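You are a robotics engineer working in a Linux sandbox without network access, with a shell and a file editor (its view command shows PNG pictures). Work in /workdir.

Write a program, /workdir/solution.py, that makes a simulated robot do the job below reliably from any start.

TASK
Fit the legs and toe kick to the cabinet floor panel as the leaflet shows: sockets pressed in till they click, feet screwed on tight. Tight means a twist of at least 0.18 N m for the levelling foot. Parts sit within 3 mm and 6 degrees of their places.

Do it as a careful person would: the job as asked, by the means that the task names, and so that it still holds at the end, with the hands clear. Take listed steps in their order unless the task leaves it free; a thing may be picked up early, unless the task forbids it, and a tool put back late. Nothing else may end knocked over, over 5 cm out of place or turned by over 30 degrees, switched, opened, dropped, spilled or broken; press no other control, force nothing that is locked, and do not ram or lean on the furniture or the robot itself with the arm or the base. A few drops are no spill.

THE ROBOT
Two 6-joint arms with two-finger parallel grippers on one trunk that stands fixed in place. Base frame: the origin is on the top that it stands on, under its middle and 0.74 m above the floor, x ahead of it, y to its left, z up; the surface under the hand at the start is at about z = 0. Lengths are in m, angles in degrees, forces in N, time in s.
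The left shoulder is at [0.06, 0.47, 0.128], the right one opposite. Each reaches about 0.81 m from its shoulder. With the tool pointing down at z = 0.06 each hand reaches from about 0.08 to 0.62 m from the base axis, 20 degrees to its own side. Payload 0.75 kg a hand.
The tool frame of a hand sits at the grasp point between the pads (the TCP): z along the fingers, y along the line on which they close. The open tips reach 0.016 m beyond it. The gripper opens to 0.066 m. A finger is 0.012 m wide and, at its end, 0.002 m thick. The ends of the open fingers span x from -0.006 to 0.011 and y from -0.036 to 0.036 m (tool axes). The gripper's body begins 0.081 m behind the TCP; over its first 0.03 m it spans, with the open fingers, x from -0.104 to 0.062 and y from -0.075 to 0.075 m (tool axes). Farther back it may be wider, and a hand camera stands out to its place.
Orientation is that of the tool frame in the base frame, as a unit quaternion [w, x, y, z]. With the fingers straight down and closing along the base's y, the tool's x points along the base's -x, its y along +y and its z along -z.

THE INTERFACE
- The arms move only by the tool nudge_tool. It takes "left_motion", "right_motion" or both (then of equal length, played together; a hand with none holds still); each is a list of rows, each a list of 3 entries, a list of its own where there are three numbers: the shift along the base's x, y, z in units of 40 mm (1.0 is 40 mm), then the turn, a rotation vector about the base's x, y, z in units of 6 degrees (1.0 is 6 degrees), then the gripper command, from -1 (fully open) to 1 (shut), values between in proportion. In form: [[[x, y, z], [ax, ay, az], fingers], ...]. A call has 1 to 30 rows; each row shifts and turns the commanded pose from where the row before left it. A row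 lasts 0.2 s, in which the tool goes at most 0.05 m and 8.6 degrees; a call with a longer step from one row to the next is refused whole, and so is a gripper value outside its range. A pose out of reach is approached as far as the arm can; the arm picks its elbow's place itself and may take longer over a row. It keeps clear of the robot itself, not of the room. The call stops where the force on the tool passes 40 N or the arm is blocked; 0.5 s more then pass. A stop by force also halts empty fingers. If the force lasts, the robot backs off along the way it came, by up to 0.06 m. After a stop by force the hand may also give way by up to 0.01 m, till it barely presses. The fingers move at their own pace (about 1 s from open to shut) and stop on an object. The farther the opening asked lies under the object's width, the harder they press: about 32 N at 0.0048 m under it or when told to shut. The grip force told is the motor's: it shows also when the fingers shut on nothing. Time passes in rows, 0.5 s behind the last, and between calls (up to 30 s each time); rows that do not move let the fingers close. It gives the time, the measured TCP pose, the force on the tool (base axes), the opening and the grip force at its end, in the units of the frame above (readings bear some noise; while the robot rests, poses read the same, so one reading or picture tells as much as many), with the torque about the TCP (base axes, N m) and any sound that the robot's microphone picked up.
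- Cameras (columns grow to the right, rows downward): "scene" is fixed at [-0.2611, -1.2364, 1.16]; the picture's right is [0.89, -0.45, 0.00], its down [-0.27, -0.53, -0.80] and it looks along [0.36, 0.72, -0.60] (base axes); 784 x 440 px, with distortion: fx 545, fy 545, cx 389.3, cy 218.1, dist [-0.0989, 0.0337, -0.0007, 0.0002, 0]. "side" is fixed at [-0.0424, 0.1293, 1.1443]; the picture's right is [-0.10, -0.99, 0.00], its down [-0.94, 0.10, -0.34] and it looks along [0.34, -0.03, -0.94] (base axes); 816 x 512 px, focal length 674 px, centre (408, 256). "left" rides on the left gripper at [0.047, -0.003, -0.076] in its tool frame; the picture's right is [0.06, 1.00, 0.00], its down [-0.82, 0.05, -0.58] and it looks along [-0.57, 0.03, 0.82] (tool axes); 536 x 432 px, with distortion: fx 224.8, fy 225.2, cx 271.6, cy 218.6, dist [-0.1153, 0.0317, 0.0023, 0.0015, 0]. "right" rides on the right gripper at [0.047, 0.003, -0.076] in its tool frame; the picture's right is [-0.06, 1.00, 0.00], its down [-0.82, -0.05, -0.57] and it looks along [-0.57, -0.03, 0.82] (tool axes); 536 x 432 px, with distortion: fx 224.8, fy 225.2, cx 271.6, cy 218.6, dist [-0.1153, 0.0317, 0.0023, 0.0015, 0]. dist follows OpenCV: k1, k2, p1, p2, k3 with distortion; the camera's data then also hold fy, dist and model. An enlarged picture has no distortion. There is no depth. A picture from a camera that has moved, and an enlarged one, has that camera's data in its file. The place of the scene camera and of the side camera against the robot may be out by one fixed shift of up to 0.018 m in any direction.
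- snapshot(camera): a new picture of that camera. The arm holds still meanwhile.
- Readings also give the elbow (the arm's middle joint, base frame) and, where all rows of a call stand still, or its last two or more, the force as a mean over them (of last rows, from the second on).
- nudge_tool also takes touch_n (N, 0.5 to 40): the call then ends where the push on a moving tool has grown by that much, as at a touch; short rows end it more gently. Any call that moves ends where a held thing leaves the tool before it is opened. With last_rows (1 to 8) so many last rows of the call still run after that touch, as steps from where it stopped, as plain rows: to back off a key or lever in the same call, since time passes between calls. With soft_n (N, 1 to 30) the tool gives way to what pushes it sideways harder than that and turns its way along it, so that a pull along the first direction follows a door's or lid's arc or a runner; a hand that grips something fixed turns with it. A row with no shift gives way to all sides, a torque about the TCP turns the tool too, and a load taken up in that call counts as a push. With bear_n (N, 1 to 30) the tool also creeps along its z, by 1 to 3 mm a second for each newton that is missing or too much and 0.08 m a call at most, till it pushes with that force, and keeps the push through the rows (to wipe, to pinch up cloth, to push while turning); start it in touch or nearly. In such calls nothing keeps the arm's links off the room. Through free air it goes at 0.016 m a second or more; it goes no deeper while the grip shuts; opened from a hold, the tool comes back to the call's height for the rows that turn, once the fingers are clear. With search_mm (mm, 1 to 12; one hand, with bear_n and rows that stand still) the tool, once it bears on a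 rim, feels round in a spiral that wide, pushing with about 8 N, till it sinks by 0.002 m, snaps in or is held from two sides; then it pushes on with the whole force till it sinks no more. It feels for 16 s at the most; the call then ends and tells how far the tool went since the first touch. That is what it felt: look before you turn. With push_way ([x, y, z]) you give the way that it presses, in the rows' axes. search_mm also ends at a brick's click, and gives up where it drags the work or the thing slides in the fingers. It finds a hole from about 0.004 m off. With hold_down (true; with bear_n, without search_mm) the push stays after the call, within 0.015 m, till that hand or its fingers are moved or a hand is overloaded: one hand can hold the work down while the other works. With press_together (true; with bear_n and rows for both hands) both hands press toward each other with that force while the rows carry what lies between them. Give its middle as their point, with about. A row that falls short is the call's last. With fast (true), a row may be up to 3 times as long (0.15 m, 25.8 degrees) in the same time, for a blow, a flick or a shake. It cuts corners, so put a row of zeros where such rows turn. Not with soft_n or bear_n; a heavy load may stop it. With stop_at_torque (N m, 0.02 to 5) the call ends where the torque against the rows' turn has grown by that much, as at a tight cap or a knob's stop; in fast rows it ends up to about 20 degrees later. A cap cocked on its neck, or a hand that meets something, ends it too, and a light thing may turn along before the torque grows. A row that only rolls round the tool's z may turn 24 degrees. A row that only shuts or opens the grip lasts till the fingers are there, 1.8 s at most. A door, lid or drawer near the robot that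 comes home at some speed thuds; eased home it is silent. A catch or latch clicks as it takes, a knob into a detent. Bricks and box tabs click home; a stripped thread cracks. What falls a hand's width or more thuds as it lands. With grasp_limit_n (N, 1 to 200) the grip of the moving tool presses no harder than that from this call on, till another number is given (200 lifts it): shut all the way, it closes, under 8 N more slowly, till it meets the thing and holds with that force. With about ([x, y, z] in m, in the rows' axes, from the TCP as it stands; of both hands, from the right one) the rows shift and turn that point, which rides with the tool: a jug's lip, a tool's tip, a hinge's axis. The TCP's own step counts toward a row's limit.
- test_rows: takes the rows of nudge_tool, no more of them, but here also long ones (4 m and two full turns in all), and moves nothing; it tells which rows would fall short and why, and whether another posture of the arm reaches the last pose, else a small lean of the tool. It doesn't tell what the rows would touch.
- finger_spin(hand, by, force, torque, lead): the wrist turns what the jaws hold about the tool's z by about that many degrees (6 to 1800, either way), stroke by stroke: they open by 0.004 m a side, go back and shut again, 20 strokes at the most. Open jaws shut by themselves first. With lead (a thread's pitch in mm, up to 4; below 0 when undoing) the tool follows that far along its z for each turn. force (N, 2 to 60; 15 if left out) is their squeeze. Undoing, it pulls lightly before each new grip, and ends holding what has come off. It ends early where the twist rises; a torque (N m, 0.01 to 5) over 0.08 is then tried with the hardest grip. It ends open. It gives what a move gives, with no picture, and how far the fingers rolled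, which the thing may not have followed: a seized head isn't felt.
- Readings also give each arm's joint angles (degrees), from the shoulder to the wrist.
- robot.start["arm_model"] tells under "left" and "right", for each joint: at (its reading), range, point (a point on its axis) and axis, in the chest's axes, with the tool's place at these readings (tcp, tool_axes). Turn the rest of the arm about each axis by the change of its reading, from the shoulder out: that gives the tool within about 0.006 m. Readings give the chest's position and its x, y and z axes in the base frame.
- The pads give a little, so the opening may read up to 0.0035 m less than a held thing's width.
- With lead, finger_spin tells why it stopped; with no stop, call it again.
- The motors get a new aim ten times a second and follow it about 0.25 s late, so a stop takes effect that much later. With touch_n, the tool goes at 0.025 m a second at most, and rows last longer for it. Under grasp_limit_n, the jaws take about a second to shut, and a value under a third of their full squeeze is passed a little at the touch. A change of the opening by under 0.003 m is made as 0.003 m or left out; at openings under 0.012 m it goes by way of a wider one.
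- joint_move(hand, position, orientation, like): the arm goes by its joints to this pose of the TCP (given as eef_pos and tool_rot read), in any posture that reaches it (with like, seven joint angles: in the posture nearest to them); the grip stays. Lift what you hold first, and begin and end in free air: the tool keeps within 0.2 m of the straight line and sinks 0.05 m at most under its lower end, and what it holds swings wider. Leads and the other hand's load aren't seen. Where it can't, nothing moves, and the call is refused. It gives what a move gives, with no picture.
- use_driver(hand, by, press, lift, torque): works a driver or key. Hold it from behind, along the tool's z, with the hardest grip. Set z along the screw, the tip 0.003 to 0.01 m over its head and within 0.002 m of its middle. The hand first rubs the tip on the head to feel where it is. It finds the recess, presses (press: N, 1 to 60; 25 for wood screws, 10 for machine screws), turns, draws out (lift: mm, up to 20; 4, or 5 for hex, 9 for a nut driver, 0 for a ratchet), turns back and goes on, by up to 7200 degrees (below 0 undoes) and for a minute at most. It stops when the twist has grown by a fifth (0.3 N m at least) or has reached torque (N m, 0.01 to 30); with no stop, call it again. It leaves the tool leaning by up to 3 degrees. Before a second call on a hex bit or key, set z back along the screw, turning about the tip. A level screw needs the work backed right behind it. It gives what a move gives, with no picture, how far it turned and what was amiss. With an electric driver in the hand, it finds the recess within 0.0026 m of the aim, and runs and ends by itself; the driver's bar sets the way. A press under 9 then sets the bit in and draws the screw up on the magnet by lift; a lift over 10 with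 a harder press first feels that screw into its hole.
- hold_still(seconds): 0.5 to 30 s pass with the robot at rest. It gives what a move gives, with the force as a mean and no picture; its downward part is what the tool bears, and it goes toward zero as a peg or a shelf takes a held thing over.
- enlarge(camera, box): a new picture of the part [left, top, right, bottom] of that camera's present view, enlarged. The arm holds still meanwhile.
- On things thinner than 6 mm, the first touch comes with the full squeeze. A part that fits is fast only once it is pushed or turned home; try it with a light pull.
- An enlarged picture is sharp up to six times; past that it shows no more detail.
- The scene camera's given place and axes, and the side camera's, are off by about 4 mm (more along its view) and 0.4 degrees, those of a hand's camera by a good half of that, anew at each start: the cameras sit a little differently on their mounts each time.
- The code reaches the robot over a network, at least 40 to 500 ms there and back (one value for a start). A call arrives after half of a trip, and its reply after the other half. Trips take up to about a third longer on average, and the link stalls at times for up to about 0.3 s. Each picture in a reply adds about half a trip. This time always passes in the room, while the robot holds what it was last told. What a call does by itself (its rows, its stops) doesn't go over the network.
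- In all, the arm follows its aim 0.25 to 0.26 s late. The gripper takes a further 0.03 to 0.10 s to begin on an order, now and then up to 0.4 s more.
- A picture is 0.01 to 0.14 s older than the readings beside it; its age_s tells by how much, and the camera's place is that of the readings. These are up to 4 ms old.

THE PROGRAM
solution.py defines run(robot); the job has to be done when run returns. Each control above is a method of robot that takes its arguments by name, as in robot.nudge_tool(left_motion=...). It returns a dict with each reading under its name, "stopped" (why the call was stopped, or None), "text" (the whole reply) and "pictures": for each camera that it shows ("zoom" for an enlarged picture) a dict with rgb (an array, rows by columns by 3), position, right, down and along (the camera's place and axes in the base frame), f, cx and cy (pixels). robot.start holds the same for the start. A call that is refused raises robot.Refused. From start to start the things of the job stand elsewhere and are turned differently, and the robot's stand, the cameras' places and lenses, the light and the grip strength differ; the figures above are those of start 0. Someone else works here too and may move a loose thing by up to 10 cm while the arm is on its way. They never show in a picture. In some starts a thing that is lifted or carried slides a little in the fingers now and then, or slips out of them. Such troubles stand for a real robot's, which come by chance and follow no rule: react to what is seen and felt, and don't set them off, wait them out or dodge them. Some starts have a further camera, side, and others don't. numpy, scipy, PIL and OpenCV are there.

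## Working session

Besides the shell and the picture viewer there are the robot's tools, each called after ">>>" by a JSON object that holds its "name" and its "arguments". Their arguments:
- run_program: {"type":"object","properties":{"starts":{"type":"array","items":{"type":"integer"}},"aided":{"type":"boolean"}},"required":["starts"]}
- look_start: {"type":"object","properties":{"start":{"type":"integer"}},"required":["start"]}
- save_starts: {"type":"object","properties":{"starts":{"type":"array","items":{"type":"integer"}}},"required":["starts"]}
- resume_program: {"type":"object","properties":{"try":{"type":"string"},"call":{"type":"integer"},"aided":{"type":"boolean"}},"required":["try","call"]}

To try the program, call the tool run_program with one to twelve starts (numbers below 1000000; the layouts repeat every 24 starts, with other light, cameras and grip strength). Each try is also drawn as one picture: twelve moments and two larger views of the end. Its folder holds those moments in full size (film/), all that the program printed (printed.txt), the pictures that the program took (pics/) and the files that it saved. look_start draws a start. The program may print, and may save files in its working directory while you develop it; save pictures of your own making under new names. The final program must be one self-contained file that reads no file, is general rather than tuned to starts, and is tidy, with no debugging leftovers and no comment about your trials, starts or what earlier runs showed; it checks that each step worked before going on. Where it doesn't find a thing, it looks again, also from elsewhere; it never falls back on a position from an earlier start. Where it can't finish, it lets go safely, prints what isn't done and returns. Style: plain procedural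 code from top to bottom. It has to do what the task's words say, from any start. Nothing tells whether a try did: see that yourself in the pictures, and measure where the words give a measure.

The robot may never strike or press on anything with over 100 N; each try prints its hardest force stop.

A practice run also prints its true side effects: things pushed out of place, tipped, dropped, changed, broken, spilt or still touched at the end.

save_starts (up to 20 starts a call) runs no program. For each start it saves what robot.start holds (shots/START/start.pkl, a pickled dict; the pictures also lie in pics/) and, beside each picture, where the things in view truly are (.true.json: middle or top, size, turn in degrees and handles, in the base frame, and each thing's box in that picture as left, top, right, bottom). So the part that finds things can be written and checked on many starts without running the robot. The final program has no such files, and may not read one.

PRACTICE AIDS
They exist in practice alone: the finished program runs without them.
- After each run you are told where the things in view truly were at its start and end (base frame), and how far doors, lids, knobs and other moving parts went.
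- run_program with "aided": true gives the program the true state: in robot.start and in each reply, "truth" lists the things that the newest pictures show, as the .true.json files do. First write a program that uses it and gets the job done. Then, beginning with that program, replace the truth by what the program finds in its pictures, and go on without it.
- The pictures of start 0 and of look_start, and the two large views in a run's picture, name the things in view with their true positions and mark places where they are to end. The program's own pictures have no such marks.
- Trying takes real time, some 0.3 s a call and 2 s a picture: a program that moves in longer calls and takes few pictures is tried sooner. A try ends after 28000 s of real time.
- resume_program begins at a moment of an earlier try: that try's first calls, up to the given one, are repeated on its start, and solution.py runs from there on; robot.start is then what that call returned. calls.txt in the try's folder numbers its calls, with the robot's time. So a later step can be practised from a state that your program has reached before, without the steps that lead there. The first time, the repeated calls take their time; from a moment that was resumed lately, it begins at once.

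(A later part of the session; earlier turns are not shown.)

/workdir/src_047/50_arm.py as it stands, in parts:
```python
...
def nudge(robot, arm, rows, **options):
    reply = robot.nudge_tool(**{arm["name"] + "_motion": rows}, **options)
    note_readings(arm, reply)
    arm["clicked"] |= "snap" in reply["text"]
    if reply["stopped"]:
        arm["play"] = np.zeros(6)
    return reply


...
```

>>> {"name": "run_program", "arguments": {"starts": [1009,2018,3005,4014,5023,6011,7021,8006,9016,10004,11013,12019]}}

```text
start 1009: the program ran to its end; ended at 1283 s after 644 calls; force stops 0; side effects: none; picture: runs/049_start1009/film.png
truly, at the start (base frame, m): cabinet floor panel middle [0.34, 0.15, 0.009], turned -90.0 degrees; square leg middle [0.229, -0.166, 0.044], turned -93.0 degrees; square leg middle [0.506, -0.209, 0.044], turned 114.0 degrees; square leg middle [0.417, -0.09, 0.044], turned -104.0 degrees; square leg middle [0.158, 0.13, 0.044], turned -31.0 degrees; toe kick clip middle [0.505, 0.376, 0.015], turned -176.0 degrees; toe kick clip middle [0.43, 0.383, 0.015], turned -89.0 degrees; toe kick board middle [0.413, 0.644, 0.046], turned -5.0 degrees; leg socket middle [0.536, 0.487, 0.018], turned 30.0 degrees; levelling foot middle [0.305, -0.248, 0.018], turned -122.0 degrees; leg socket middle [0.215, 0.404, 0.018], turned -165.0 degrees; levelling foot middle [0.499, -0.085, 0.018], turned 1.0 degrees; leg socket middle [0.33, 0.399, 0.018], turned 140.0 degrees; levelling foot middle [0.278, -0.071, 0.018], turned -155.0 degrees; leg socket middle [0.271, 0.52, 0.018], turned -91.0 degrees; levelling foot middle [0.419, -0.273, 0.018], turned -30.0 degrees
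truly, at the end (base frame, m): cabinet floor panel middle [0.341, 0.15, 0.009], turned -90.0 degrees; square leg middle [0.243, 0.275, 0.068], turned -92.0 degrees; square leg middle [0.243, 0.024, 0.068], turned 179.0 degrees; square leg middle [0.353, 0.024, 0.068], turned -91.0 degrees; square leg middle [0.353, 0.274, 0.068], turned -2.0 degrees; toe kick clip middle [0.366, 0.024, 0.059], turned -93.0 degrees; toe kick clip middle [0.366, 0.274, 0.059], turned -93.0 degrees; toe kick board middle [0.401, 0.148, 0.064], turned -90.0 degrees; leg socket middle [0.243, 0.275, 0.027], turned 0.0 degrees; levelling foot middle [0.243, 0.024, 0.108], turned -79.0 degrees; leg socket middle [0.243, 0.025, 0.027], turned 90.0 degrees; levelling foot middle [0.353, 0.274, 0.108], turned 88.0 degrees; leg socket middle [0.353, 0.275, 0.027], turned 90.0 degrees; levelling foot middle [0.243, 0.275, 0.108], turned -157.0 degrees; leg socket middle [0.353, 0.025, 0.027], turned 180.0 degrees; levelling foot middle [0.353, 0.024, 0.108], turned -30.0 degrees

start 2018: the program ran to its end; ended at 1513 s after 743 calls; force stops 0; side effects: none; picture: runs/049_start2018/film.png
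truly, at the start (base frame, m): cabinet floor panel middle [0.317, -0.071, 0.009], turned -178.0 degrees; square leg middle [0.301, -0.5, 0.044], turned 141.0 degrees; square leg middle [0.434, -0.367, 0.044], turned -103.0 degrees; square leg middle [0.271, -0.278, 0.044], turned -10.0 degrees; square leg middle [0.139, -0.327, 0.044], turned -108.0 degrees; toe kick clip middle [0.487, 0.143, 0.015], turned -18.0 degrees; toe kick clip middle [0.605, 0.237, 0.015], turned 70.0 degrees; toe kick board middle [0.401, 0.467, 0.046], turned 35.0 degrees; leg socket middle [0.189, 0.192, 0.018], turned -88.0 degrees; levelling foot middle [0.551, -0.417, 0.018], turned -10.0 degrees; leg socket middle [0.197, 0.311, 0.018], turned 42.0 degrees; levelling foot middle [0.427, -0.48, 0.018], turned 68.0 degrees; leg socket middle [0.333, 0.149, 0.018], turned 61.0 degrees; levelling foot middle [0.448, -0.294, 0.018], turned 108.0 degrees; leg socket middle [0.358, 0.28, 0.018], turned -117.0 degrees; levelling foot middle [0.289, -0.409, 0.018], turned -144.0 degrees
truly, at the end (base frame, m): cabinet floor panel middle [0.317, -0.071, 0.009], turned -178.0 degrees; square leg middle [0.442, -0.08, 0.068], turned -180.0 degrees; square leg middle [0.192, -0.087, 0.068], turned 1.0 degrees; square leg middle [0.439, 0.03, 0.068], turned -90.0 degrees; square leg middle [0.189, 0.023, 0.068], turned -90.0 degrees; toe kick clip middle [0.192, -0.101, 0.059], turned -179.0 degrees; toe kick clip middle [0.442, -0.093, 0.059], turned 180.0 degrees; toe kick board middle [0.318, -0.132, 0.064], turned -178.0 degrees; leg socket middle [0.439, 0.03, 0.027], turned -88.0 degrees; levelling foot middle [0.189, 0.023, 0.108], turned 79.0 degrees; leg socket middle [0.189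, 0.023, 0.027], turned 2.0 degrees; levelling foot middle [0.192, -0.087, 0.108], turned 159.0 degrees; leg socket middle [0.442, -0.08, 0.027], turned 2.0 degrees; levelling foot middle [0.44, 0.03, 0.108], turned 108.0 degrees; leg socket middle [0.193, -0.087, 0.027], turned -178.0 degrees; levelling foot middle [0.442, -0.08, 0.108], turned -100.0 degrees

start 3005: the program ran to its end; ended at 1323 s after 651 calls; force stops 0; side effects: none; picture: runs/049_start3005/film.png
truly, at the start (base frame, m): cabinet floor panel middle [0.354, 0.022, 0.009], turned -90.0 degrees; square leg middle [0.271, -0.322, 0.044], turned 119.0 degrees; square leg middle [0.533, -0.316, 0.044], turned 105.0 degrees; square leg middle [0.158, -0.081, 0.044], turned 54.0 degrees; square leg middle [0.089, -0.07, 0.044], turned -74.0 degrees; toe kick clip middle [0.273, 0.554, 0.015], turned -117.0 degrees; toe kick clip middle [0.538, 0.361, 0.015], turned -105.0 degrees; toe kick board middle [0.38, 0.47, 0.056], turned 0.0 degrees; leg socket middle [0.148, 0.073, 0.018], turned -161.0 degrees; levelling foot middle [0.452, -0.204, 0.018], turned 169.0 degrees; leg socket middle [0.07, 0.314, 0.018], turned -46.0 degrees; levelling foot middle [0.215, -0.207, 0.018], turned 106.0 degrees; leg socket middle [0.238, 0.322, 0.018], turned -2.0 degrees; levelling foot middle [0.187, -0.294, 0.018], turned 134.0 degrees; leg socket middle [0.325, 0.293, 0.018], turned -98.0 degrees; levelling foot middle [0.344, -0.265, 0.018], turned -27.0 degrees
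truly, at the end (base frame, m): cabinet floor panel middle [0.354, 0.022, 0.009], turned -90.0 degrees; square leg middle [0.256, -0.104, 0.068], turned 179.0 degrees; square leg middle [0.365, 0.147, 0.068], turned 89.0 degrees; square leg middle [0.366, -0.103, 0.068], turned -2.0 degrees; square leg middle [0.255, 0.146, 0.068], turned 179.0 degrees; toe kick clip middle [0.379, -0.103, 0.059], turned -92.0 degrees; toe kick clip middle [0.377, 0.147, 0.059], turned -91.0 degrees; toe kick board middle [0.413, 0.021, 0.064], turned -90.0 degrees; leg socket middle [0.366, -0.103, 0.027], turned -180.0 degrees; levelling foot middle [0.365, 0.147, 0.108], turned 122.0 degrees; leg socket middle [0.256, -0.104, 0.027], turned -90.0 degrees; levelling foot middle [0.255, 0.146, 0.108], turned -77.0 degrees; leg socket middle [0.365, 0.147, 0.027], turned 0.0 degrees; levelling foot middle [0.256, -0.104, 0.108], turned 134.0 degrees; leg socket middle [0.255, 0.146, 0.027], turned -90.0 degrees; levelling foot middle [0.366, -0.103, 0.108], turned -28.0 degrees

start 4014: the program ran to its end; ended at 1274 s after 710 calls; force stops 0; side effects: none; picture: runs/049_start4014/film.png
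truly, at the start (base frame, m): cabinet floor panel middle [0.345, 0.022, 0.009], turned 92.0 degrees; square leg middle [0.09, -0.274, 0.044], turned 159.0 degrees; square leg middle [0.524, -0.193, 0.044], turned -27.0 degrees; square leg middle [0.163, -0.189, 0.044], turned -13.0 degrees; square leg middle [0.526, -0.25, 0.044], turned 175.0 degrees; toe kick clip middle [0.126, 0.15, 0.015], turned -17.0 degrees; toe kick clip middle [0.472, 0.28, 0.015], turned -115.0 degrees; toe kick board middle [0.38, 0.47, 0.056], turned 0.0 degrees; leg socket middle [0.368, 0.344, 0.018], turned 156.0 degrees; levelling foot middle [0.331, -0.283, 0.018], turned -161.0 degrees; leg socket middle [0.237, 0.378, 0.018], turned 173.0 degrees; levelling foot middle [0.199, -0.388, 0.018], turned -8.0 degrees; leg socket middle [0.341, 0.246, 0.018], turned -16.0 degrees; levelling foot middle [0.423, -0.222, 0.018], turned -21.0 degrees; leg socket middle [0.183, 0.276, 0.018], turned 127.0 degrees; levelling foot middle [0.491, -0.345, 0.018], turned -3.0 degrees
truly, at the end (base frame, m): cabinet floor panel middle [0.345, 0.023, 0.009], turned 92.0 degrees; square leg middle [0.446, -0.099, 0.068], turned 90.0 degrees; square leg middle [0.439, 0.15, 0.068], turned 90.0 degrees; square leg middle [0.336, -0.103, 0.068], turned 0.0 degrees; square leg middle [0.329, 0.147, 0.068], turned -180.0 degrees; toe kick clip middle [0.317, 0.147, 0.059], turned 91.0 degrees; toe kick clip middle [0.324, -0.103, 0.059], turned 91.0 degrees; toe kick board middle [0.286, 0.021, 0.064], turned 92.0 degrees; leg socket middle [0.336, -0.103, 0.027], turned 92.0 degrees; levelling foot middle [0.446, -0.099, 0.108], turned -162.0 degrees; leg socket middle [0.329, 0.147, 0.027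], turned -178.0 degrees; levelling foot middle [0.329, 0.147, 0.108], turned -52.0 degrees; leg socket middle [0.439, 0.15, 0.027], turned 2.0 degrees; levelling foot middle [0.336, -0.103, 0.108], turned -18.0 degrees; leg socket middle [0.446, -0.1, 0.027], turned 92.0 degrees; levelling foot middle [0.439, 0.15, 0.108], turned -45.0 degrees

start 5023: the program ran to its end; ended at 1215 s after 665 calls; force stops 0; side effects: none; picture: runs/049_start5023/film.png
truly, at the start (base frame, m): cabinet floor panel middle [0.34, 0.1, 0.009], turned -90.0 degrees; square leg middle [0.214, -0.351, 0.044], turned -178.0 degrees; square leg middle [0.355, -0.117, 0.044], turned -54.0 degrees; square leg middle [0.521, -0.07, 0.044], turned 44.0 degrees; square leg middle [0.467, -0.144, 0.044], turned -154.0 degrees; toe kick clip middle [0.263, 0.392, 0.015], turned 23.0 degrees; toe kick clip middle [0.521, 0.169, 0.015], turned -8.0 degrees; toe kick board middle [0.307, 0.662, 0.046], turned -165.0 degrees; leg socket middle [0.509, 0.45, 0.018], turned 171.0 degrees; levelling foot middle [0.356, -0.374, 0.018], turned 114.0 degrees; leg socket middle [0.238, 0.503, 0.018], turned -57.0 degrees; levelling foot middle [0.124, -0.063, 0.018], turned 62.0 degrees; leg socket middle [0.462, 0.365, 0.018], turned -114.0 degrees; levelling foot middle [0.477, -0.255, 0.018], turned 19.0 degrees; leg socket middle [0.129, 0.241, 0.018], turned -27.0 degrees; levelling foot middle [0.343, -0.223, 0.018], turned -16.0 degrees
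truly, at the end (base frame, m): cabinet floor panel middle [0.34, 0.101, 0.009], turned -90.0 degrees; square leg middle [0.242, 0.225, 0.068], turned 178.0 degrees; square leg middle [0.352, -0.024, 0.068], turned -1.0 degrees; square leg middle [0.352, 0.226, 0.068], turned 89.0 degrees; square leg middle [0.242, -0.025, 0.068], turned -91.0 degrees; toe kick clip middle [0.364, 0.226, 0.059], turned -91.0 degrees; toe kick clip middle [0.365, -0.024, 0.059], turned -91.0 degrees; toe kick board middle [0.4, 0.101, 0.064], turned -90.0 degrees; leg socket middle [0.242, -0.025, 0.027], turned 90.0 degrees; levelling foot middle [0.352, -0.024, 0.108], turned 158.0 degrees; leg socket middle [0.242, 0.225, 0.027], turned -90.0 degrees; levelling foot middle [0.352, 0.226, 0.108], turned 104.0 degrees; leg socket middle [0.352, -0.024, 0.027], turned -180.0 degrees; levelling foot middle [0.242, 0.225, 0.108], turned -75.0 degrees; leg socket middle [0.352, 0.226, 0.027], turned 0.0 degrees; levelling foot middle [0.242, -0.025, 0.108], turned -14.0 degrees

start 6011: the program ran to its end; ended at 4261 s after 1919 calls; force stops 0; side effects: none; picture: runs/049_start6011/film.png
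truly, at the start (base frame, m): cabinet floor panel middle [0.34, 0.1, 0.009], turned -90.0 degrees; square leg middle [0.102, 0.084, 0.044], turned 102.0 degrees; square leg middle [0.042, -0.14, 0.044], turned 141.0 degrees; square leg middle [0.517, 0.033, 0.044], turned -40.0 degrees; square leg middle [0.159, 0.162, 0.044], turned 153.0 degrees; toe kick clip middle [0.524, 0.363, 0.015], turned 2.0 degrees; toe kick clip middle [0.472, 0.439, 0.015], turned -80.0 degrees; toe kick board middle [0.372, 0.577, 0.046], turned -16.0 degrees; leg socket middle [0.243, 0.383, 0.018], turned -151.0 degrees; levelling foot middle [0.222, -0.273, 0.018], turned -143.0 degrees; leg socket middle [0.454, 0.358, 0.018], turned 92.0 degrees; levelling foot middle [0.307, -0.235, 0.018], turned -97.0 degrees; leg socket middle [0.345, 0.326, 0.018], turned -115.0 degrees; levelling foot middle [0.347, -0.335, 0.018], turned -132.0 degrees; leg socket middle [0.343, 0.447, 0.018], turned -128.0 degrees; levelling foot middle [0.466, -0.191, 0.018], turned -113.0 degrees
truly, at the end (base frame, m): cabinet floor panel middle [0.34, 0.1, 0.009], turned -90.0 degrees; square leg middle [0.242, -0.025, 0.068], turned 90.0 degrees; square leg middle [0.353, -0.025, 0.068], turned -180.0 degrees; square leg middle [0.351, 0.225, 0.068], turned 0.0 degrees; square leg middle [0.242, 0.225, 0.068], turned 180.0 degrees; toe kick clip middle [0.366, -0.024, 0.059], turned -90.0 degrees; toe kick clip middle [0.364, 0.226, 0.059], turned -89.0 degrees; toe kick board middle [0.372, 0.558, 0.02], turned -2.0 degrees; leg socket middle [0.352, 0.225, 0.027], turned -180.0 degrees; levelling foot middle [0.222, -0.273, 0.018], turned -143.0 degrees; leg socket middle [0.352, -0.025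, 0.027], turned 90.0 degrees; levelling foot middle [0.307, -0.235, 0.018], turned -97.0 degrees; leg socket middle [0.242, -0.025, 0.027], turned -180.0 degrees; levelling foot middle [0.347, -0.335, 0.018], turned -132.0 degrees; leg socket middle [0.242, 0.225, 0.027], turned -180.0 degrees; levelling foot middle [0.466, -0.191, 0.018], turned -113.0 degrees
Not done: 1 of 1 of the part 'board'.
Not done: 4 of 4 of the part 'foot'.

start 7021: the program ran to its end; ended at 1285 s after 681 calls; force stops 0; side effects: none; picture: runs/049_start7021/film.png
truly, at the start (base frame, m): cabinet floor panel middle [0.366, 0.01, 0.009], turned -89.0 degrees; square leg middle [0.153, 0.051, 0.044], turned 22.0 degrees; square leg middle [0.16, -0.362, 0.044], turned -85.0 degrees; square leg middle [0.097, -0.337, 0.044], turned 150.0 degrees; square leg middle [0.305, -0.328, 0.044], turned -122.0 degrees; toe kick clip middle [0.534, 0.249, 0.015], turned -161.0 degrees; toe kick clip middle [0.236, 0.265, 0.015], turned -142.0 degrees; toe kick board middle [0.38, 0.47, 0.056], turned 0.0 degrees; leg socket middle [0.62, 0.281, 0.018], turned 90.0 degrees; levelling foot middle [0.264, -0.237, 0.018], turned 113.0 degrees; leg socket middle [0.482, 0.59, 0.018], turned -51.0 degrees; levelling foot middle [0.373, -0.253, 0.018], turned 109.0 degrees; leg socket middle [0.372, 0.367, 0.018], turned 154.0 degrees; levelling foot middle [0.478, -0.251, 0.018], turned -22.0 degrees; leg socket middle [0.062, 0.296, 0.018], turned 102.0 degrees; levelling foot middle [0.146, -0.065, 0.018], turned 136.0 degrees
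truly, at the end (base frame, m): cabinet floor panel middle [0.365, 0.01, 0.009], turned -89.0 degrees; square leg middle [0.265, 0.134, 0.068], turned 0.0 degrees; square leg middle [0.375, 0.136, 0.068], turned -90.0 degrees; square leg middle [0.38, -0.114, 0.068], turned 179.0 degrees; square leg middle [0.27, -0.116, 0.068], turned -90.0 degrees; toe kick clip middle [0.392, -0.114, 0.059], turned -90.0 degrees; toe kick clip middle [0.388, 0.136, 0.059], turned -90.0 degrees; toe kick board middle [0.424, 0.011, 0.064], turned -89.0 degrees; leg socket middle [0.27, -0.116, 0.027], turned 1.0 degrees; levelling foot middle [0.38, -0.114, 0.108], turned 109.0 degrees; leg socket middle [0.375, 0.136, 0.027], turned -89.0 degrees; levelling foot middle [0.269, -0.116, 0.108], turned 108.0 degrees; leg socket middle [0.38, -0.114, 0.027], turned 91.0 degrees; levelling foot middle [0.265, 0.134, 0.108], turned -24.0 degrees; leg socket middle [0.265, 0.134, 0.027], turned -179.0 degrees; levelling foot middle [0.375, 0.136, 0.108], turned -179.0 degrees

start 8006: the program ran to its end; ended at 1256 s after 668 calls; force stops 0; side effects: none; picture: runs/049_start8006/film.png
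truly, at the start (base frame, m): cabinet floor panel middle [0.266, 0.06, 0.009], turned 0.0 degrees; square leg middle [0.058, -0.299, 0.044], turned 66.0 degrees; square leg middle [0.31, -0.185, 0.044], turned 86.0 degrees; square leg middle [0.539, -0.312, 0.044], turned 101.0 degrees; square leg middle [0.266, -0.242, 0.044], turned 18.0 degrees; toe kick clip middle [0.481, 0.222, 0.015], turned 169.0 degrees; toe kick clip middle [0.467, 0.562, 0.015], turned 122.0 degrees; toe kick board middle [0.38, 0.47, 0.056], turned 0.0 degrees; leg socket middle [0.281, 0.273, 0.018], turned 39.0 degrees; levelling foot middle [0.159, -0.195, 0.018], turned 88.0 degrees; leg socket middle [0.132, 0.308, 0.018], turned -62.0 degrees; levelling foot middle [0.487, -0.393, 0.018], turned 93.0 degrees; leg socket middle [0.302, 0.377, 0.018], turned 178.0 degrees; levelling foot middle [0.268, -0.372, 0.018], turned -95.0 degrees; leg socket middle [0.277, 0.562, 0.018], turned 68.0 degrees; levelling foot middle [0.465, -0.207, 0.018], turned -170.0 degrees
truly, at the end (base frame, m): cabinet floor panel middle [0.266, 0.06, 0.009], turned 0.0 degrees; square leg middle [0.391, -0.038, 0.068], turned 88.0 degrees; square leg middle [0.391, 0.072, 0.068], turned 88.0 degrees; square leg middle [0.141, -0.037, 0.068], turned 178.0 degrees; square leg middle [0.141, 0.073, 0.068], turned 89.0 degrees; toe kick clip middle [0.141, 0.086, 0.059], turned -1.0 degrees; toe kick clip middle [0.391, 0.085, 0.059], turned -1.0 degrees; toe kick board middle [0.266, 0.12, 0.064], turned -1.0 degrees; leg socket middle [0.141, 0.073, 0.027], turned 0.0 degrees; levelling foot middle [0.141, 0.073, 0.108], turned 87.0 degrees; leg socket middle [0.141, -0.037, 0.027], turned -90.0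 degrees; levelling foot middle [0.141, -0.037, 0.108], turned -178.0 degrees; leg socket middle [0.391, 0.072, 0.027], turned 180.0 degrees; levelling foot middle [0.391, 0.072, 0.108], turned 173.0 degrees; leg socket middle [0.391, -0.038, 0.027], turned 90.0 degrees; levelling foot middle [0.391, -0.038, 0.108], turned -174.0 degrees

start 9016: the program ran to its end; ended at 1347 s after 710 calls; force stops 0; side effects: none; picture: runs/049_start9016/film.png
truly, at the start (base frame, m): cabinet floor panel middle [0.315, 0.15, 0.009], turned -90.0 degrees; square leg middle [0.419, -0.107, 0.044], turned 23.0 degrees; square leg middle [0.177, -0.105, 0.044], turned -79.0 degrees; square leg middle [0.5, -0.123, 0.044], turned -20.0 degrees; square leg middle [0.353, -0.334, 0.044], turned 92.0 degrees; toe kick clip middle [0.414, 0.405, 0.015], turned -37.0 degrees; toe kick clip middle [0.608, 0.443, 0.015], turned -48.0 degrees; toe kick board middle [0.38, 0.57, 0.056], turned 0.0 degrees; leg socket middle [0.104, 0.293, 0.018], turned 126.0 degrees; levelling foot middle [0.247, -0.27, 0.018], turned 98.0 degrees; leg socket middle [0.291, 0.658, 0.018], turned -158.0 degrees; levelling foot middle [0.361, -0.206, 0.018], turned 21.0 degrees; leg socket middle [0.528, 0.664, 0.018], turned 113.0 degrees; levelling foot middle [0.26, -0.119, 0.018], turned -14.0 degrees; leg socket middle [0.287, 0.435, 0.018], turned -75.0 degrees; levelling foot middle [0.098, -0.16, 0.018], turned -65.0 degrees
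truly, at the end (base frame, m): cabinet floor panel middle [0.315, 0.151, 0.009], turned -91.0 degrees; square leg middle [0.326, 0.026, 0.068], turned 89.0 degrees; square leg middle [0.328, 0.276, 0.068], turned -2.0 degrees; square leg middle [0.218, 0.277, 0.068], turned -2.0 degrees; square leg middle [0.215, 0.027, 0.068], turned 178.0 degrees; toe kick clip middle [0.34, 0.275, 0.059], turned -92.0 degrees; toe kick clip middle [0.338, 0.026, 0.059], turned -92.0 degrees; toe kick board middle [0.374, 0.15, 0.064], turned -90.0 degrees; leg socket middle [0.328, 0.276, 0.027], turned 179.0 degrees; levelling foot middle [0.215, 0.027, 0.108], turned 143.0 degrees; leg socket middle [0.326, 0.026, 0.027], turned 179.0 degrees; levelling foot middle [0.326, 0.026, 0.108], turned 19.0 degrees; leg socket middle [0.216, 0.027, 0.027], turned 89.0 degrees; levelling foot middle [0.328, 0.276, 0.108], turned -151.0 degrees; leg socket middle [0.218, 0.277, 0.027], turned -91.0 degrees; levelling foot middle [0.218, 0.277, 0.108], turned 111.0 degrees

start 10004: the program ran to its end; ended at 1222 s after 692 calls; force stops 0; side effects: none; picture: runs/049_start10004/film.png
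truly, at the start (base frame, m): cabinet floor panel middle [0.341, 0.048, 0.009], turned -91.0 degrees; square leg middle [0.148, -0.221, 0.044], turned 140.0 degrees; square leg middle [0.084, -0.265, 0.044], turned -171.0 degrees; square leg middle [0.523, 0.036, 0.044], turned -57.0 degrees; square leg middle [0.203, -0.163, 0.044], turned -144.0 degrees; toe kick clip middle [0.497, 0.308, 0.015], turned 136.0 degrees; toe kick clip middle [0.496, 0.397, 0.015], turned -126.0 degrees; toe kick board middle [0.38, 0.47, 0.056], turned 0.0 degrees; leg socket middle [0.145, 0.251, 0.018], turned -100.0 degrees; levelling foot middle [0.364, -0.464, 0.018], turned -47.0 degrees; leg socket middle [0.269, 0.273, 0.018], turned -172.0 degrees; levelling foot middle [0.59, -0.171, 0.018], turned 178.0 degrees; leg socket middle [0.336, 0.588, 0.018], turned -6.0 degrees; levelling foot middle [0.279, -0.177, 0.018], turned -98.0 degrees; leg socket middle [0.396, 0.292, 0.018], turned 0.0 degrees; levelling foot middle [0.387, -0.265, 0.018], turned 130.0 degrees
truly, at the end (base frame, m): cabinet floor panel middle [0.338, 0.052, 0.009], turned -90.0 degrees; square leg middle [0.24, -0.073, 0.068], turned 179.0 degrees; square leg middle [0.35, -0.073, 0.068], turned 178.0 degrees; square leg middle [0.349, 0.177, 0.068], turned -92.0 degrees; square leg middle [0.239, 0.177, 0.068], turned 179.0 degrees; toe kick clip middle [0.362, 0.177, 0.059], turned -91.0 degrees; toe kick clip middle [0.362, -0.073, 0.059], turned -91.0 degrees; toe kick board middle [0.397, 0.052, 0.064], turned -90.0 degrees; leg socket middle [0.239, 0.177, 0.027], turned -90.0 degrees; levelling foot middle [0.35, -0.073, 0.108], turned -5.0 degrees; leg socket middle [0.349, 0.177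, 0.027], turned -180.0 degrees; levelling foot middle [0.239, 0.177, 0.108], turned 176.0 degrees; leg socket middle [0.35, -0.073, 0.027], turned -90.0 degrees; levelling foot middle [0.349, 0.177, 0.108], turned 33.0 degrees; leg socket middle [0.24, -0.073, 0.027], turned -90.0 degrees; levelling foot middle [0.24, -0.073, 0.108], turned 129.0 degrees

start 11013: the program ran to its end; ended at 1385 s after 767 calls; force stops 0; side effects: none; picture: runs/049_start11013/film.png
truly, at the start (base frame, m): cabinet floor panel middle [0.319, -0.066, 0.009], turned 166.0 degrees; square leg middle [0.51, -0.32, 0.044], turned -12.0 degrees; square leg middle [0.29, -0.52, 0.044], turned -124.0 degrees; square leg middle [0.567, -0.36, 0.044], turned -127.0 degrees; square leg middle [0.232, -0.312, 0.044], turned 103.0 degrees; toe kick clip middle [0.15, 0.255, 0.015], turned -73.0 degrees; toe kick clip middle [0.609, 0.227, 0.015], turned -169.0 degrees; toe kick board middle [0.38, 0.37, 0.056], turned 0.0 degrees; leg socket middle [0.256, 0.189, 0.018], turned -91.0 degrees; levelling foot middle [0.487, -0.436, 0.018], turned -2.0 degrees; leg socket middle [0.23, 0.454, 0.018], turned 160.0 degrees; levelling foot middle [0.211, -0.556, 0.018], turned 72.0 degrees; leg socket middle [0.394, 0.206, 0.018], turned -89.0 degrees; levelling foot middle [0.021, -0.175, 0.018], turned -96.0 degrees; leg socket middle [0.06, 0.153, 0.018], turned -15.0 degrees; levelling foot middle [0.302, -0.363, 0.018], turned 103.0 degrees
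truly, at the end (base frame, m): cabinet floor panel middle [0.318, -0.066, 0.009], turned 166.0 degrees; square leg middle [0.22, 0.059, 0.068], turned 74.0 degrees; square leg middle [0.194, -0.048, 0.068], turned -16.0 degrees; square leg middle [0.463, -0.001, 0.068], turned -105.0 degrees; square leg middle [0.436, -0.108, 0.068], turned 165.0 degrees; toe kick clip middle [0.191, -0.06, 0.059], turned 165.0 degrees; toe kick clip middle [0.434, -0.12, 0.059], turned 165.0 degrees; toe kick board middle [0.304, -0.123, 0.064], turned 166.0 degrees; leg socket middle [0.194, -0.048, 0.027], turned -104.0 degrees; levelling foot middle [0.194, -0.048, 0.108], turned 71.0 degrees; leg socket middle [0.463, -0.001, 0.027], turned 166.0 degrees; levelling foot middle [0.463, -0.001, 0.108], turned -124.0 degrees; leg socket middle [0.22, 0.059, 0.027], turned -104.0 degrees; levelling foot middle [0.436, -0.108, 0.108], turned -156.0 degrees; leg socket middle [0.436, -0.108, 0.027], turned -14.0 degrees; levelling foot middle [0.22, 0.059, 0.108], turned 176.0 degrees

start 12019: the program ran to its end; ended at 1425 s after 755 calls; force stops 0; side effects: none; picture: runs/049_start12019/film.png
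truly, at the start (base frame, m): cabinet floor panel middle [0.359, 0.131, 0.009], turned -91.0 degrees; square leg middle [0.1, -0.055, 0.044], turned 3.0 degrees; square leg middle [0.528, -0.105, 0.044], turned -176.0 degrees; square leg middle [0.125, 0.039, 0.044], turned -165.0 degrees; square leg middle [0.238, -0.103, 0.044], turned 73.0 degrees; toe kick clip middle [0.454, 0.425, 0.015], turned 165.0 degrees; toe kick clip middle [0.349, 0.365, 0.015], turned -54.0 degrees; toe kick board middle [0.38, 0.57, 0.056], turned 0.0 degrees; leg socket middle [0.533, 0.651, 0.018], turned 13.0 degrees; levelling foot middle [0.064, -0.154, 0.018], turned -28.0 degrees; leg socket middle [0.154, 0.209, 0.018], turned -40.0 degrees; levelling foot middle [0.23, -0.337, 0.018], turned 11.0 degrees; leg socket middle [0.607, 0.507, 0.018], turned 131.0 degrees; levelling foot middle [0.459, -0.113, 0.018], turned 172.0 degrees; leg socket middle [0.282, 0.486, 0.018], turned -75.0 degrees; levelling foot middle [0.335, -0.188, 0.018], turned 95.0 degrees
truly, at the end (base frame, m): cabinet floor panel middle [0.359, 0.131, 0.009], turned -91.0 degrees; square leg middle [0.263, 0.257, 0.068], turned -92.0 degrees; square leg middle [0.37, 0.006, 0.068], turned -93.0 degrees; square leg middle [0.373, 0.255, 0.068], turned -93.0 degrees; square leg middle [0.26, 0.007, 0.068], turned 88.0 degrees; toe kick clip middle [0.386, 0.254, 0.059], turned -93.0 degrees; toe kick clip middle [0.382, 0.005, 0.059], turned -94.0 degrees; toe kick board middle [0.418, 0.128, 0.064], turned -91.0 degrees; leg socket middle [0.26, 0.007, 0.027], turned -1.0 degrees; levelling foot middle [0.37, 0.006, 0.108], turned -75.0 degrees; leg socket middle [0.263, 0.257, 0.027], turned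 -1.0 degrees; levelling foot middle [0.263, 0.257, 0.108], turned 99.0 degrees; leg socket middle [0.37, 0.006, 0.027], turned -1.0 degrees; levelling foot middle [0.373, 0.255, 0.108], turned -146.0 degrees; leg socket middle [0.373, 0.256, 0.027], turned 179.0 degrees; levelling foot middle [0.26, 0.007, 0.108], turned 92.0 degrees
```

View /workdir/runs/049_start6011/film.png

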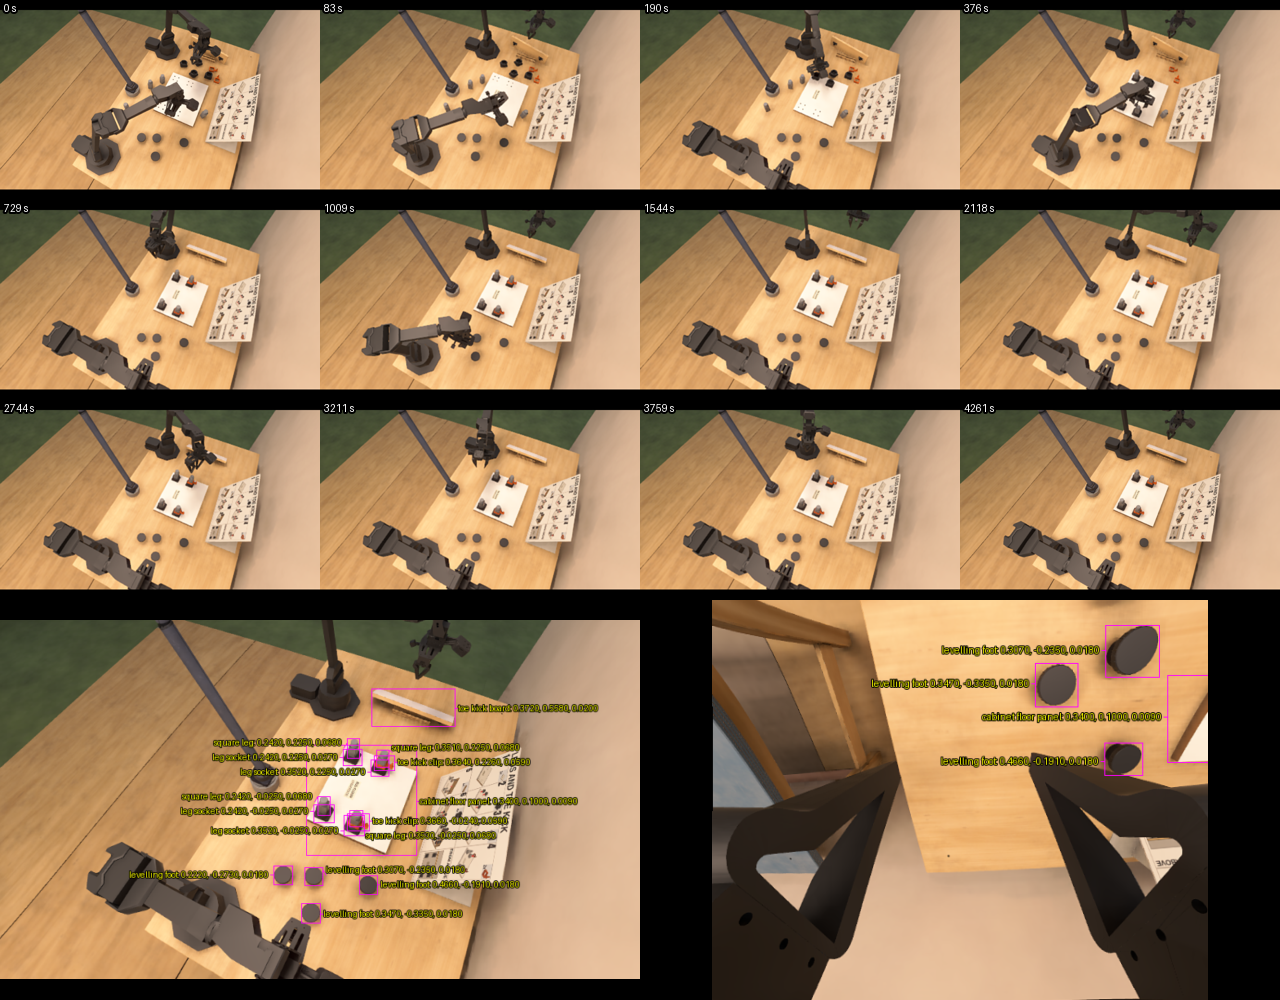

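```bash
cd /workdir; cat sheet.py; sed -n 325,385p runs/049_start6011/calls.txt | tr '\n' ';' | sed 's/nudge_tool/n/g; s/enlarge/E/g'; grep -E "plan board" runs/047_start203/log.txt
```

```text
import sys,glob,cv2,numpy as np
d='runs/'+sys.argv[1]; a,b=float(sys.argv[2]),float(sys.argv[3]); step=int(sys.argv[4]) if len(sys.argv)>4 else 1
c=[l.split() for l in open(d+'/calls.txt') if 'enlarge' in l]; f=sorted(glob.glob(d+'/pics/*_zoom.png'),key=lambda f:int(f.split('/')[-1].split('_')[0]))
ims=[]
for x,p in list(zip(c,f))[::step]:
    if a<=float(x[1])<=b:
        im=cv2.resize(cv2.imread(p),(160,128),interpolation=cv2.INTER_AREA); cv2.putText(im,f'{x[0]} {x[1][:-2]}',(2,12),0,.4,(0,255,255),1); ims.append(im)
while len(ims)%10: ims.append(ims[0]*0)
cv2.imwrite('v/a.png',np.vstack([np.hstack(ims[i:i+10]) for i in range(0,len(ims),10)])); print(len(ims))
325 509.0 s n;326 510.2 s n;327 511.3 s n;328 512.5 s n;329 513.7 s n;330 514.8 s n;331 516.0 s n;332 517.2 s n;333 518.3 s n;334 519.5 s n;335 520.7 s n;336 521.8 s n;337 523.0 s n;338 524.1 s n;339 525.5 s n;340 526.7 s n;341 528.3 s n;342 528.3 s E;343 528.4 s E;344 533.3 s n;345 538.7 s n;346 538.7 s E;347 544.4 s n;348 544.4 s E;349 545.5 s n;350 546.9 s n;351 548.0 s n;352 549.4 s n;353 551.4 s n;354 554.0 s n;355 556.9 s n;356 557.0 s E;357 562.2 s n;358 562.2 s E;359 568.8 s n;360 570.0 s n;361 570.0 s E;362 580.4 s n;363 580.4 s E;364 583.2 s n;365 583.3 s E;366 586.1 s n;367 586.1 s E;368 588.7 s n;369 588.8 s E;370 591.4 s n;371 591.4 s E;372 594.0 s n;373 594.1 s E;374 600.5 s n;375 600.5 s E;376 603.7 s n;377 603.8 s E;378 607.0 s n;379 607.0 s E;380 610.4 s n;381 615.4 s n;382 615.5 s E;383 618.1 s n;384 618.1 s E;385 620.7 s n;[339 607] plan board 2.4 2.4 left 0 0 [ 0.37  0.59 -0.  ] [0.41 0.1  0.02]
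```

```bash
cd /workdir && cmp solution.py final_048.py && echo same && ls runs | tail -15 && sed -n 340,365p runs/049_start6011/calls.txt | cut -c1-220 && ls runs/049_start6011/pics | awk -F_ '$1>=340 && $1<=372' | grep png
```

```text
same
047_start213
047_start214
048_start209
049_start10004
049_start1009
049_start11013
049_start12019
049_start2018
049_start3005
049_start4014
049_start5023
049_start6011
049_start7021
049_start8006
049_start9016
340 526.7 s nudge_tool
341 528.3 s nudge_tool
342 528.3 s enlarge
343 528.4 s enlarge
344 533.3 s nudge_tool
345 538.7 s nudge_tool
346 538.7 s enlarge
347 544.4 s nudge_tool
348 544.4 s enlarge
349 545.5 s nudge_tool
350 546.9 s nudge_tool
351 548.0 s nudge_tool
352 549.4 s nudge_tool
353 551.4 s nudge_tool
354 554.0 s nudge_tool
355 556.9 s nudge_tool
356 557.0 s enlarge
357 562.2 s nudge_tool
358 562.2 s enlarge
359 568.8 s nudge_tool
360 570.0 s nudge_tool
361 570.0 s enlarge
362 580.4 s nudge_tool
363 580.4 s enlarge
364 583.2 s nudge_tool
365 583.3 s enlarge
341_zoom.png
346_zoom.png
351_zoom.png
356_zoom.png
358_zoom.png
359_zoom.png
```

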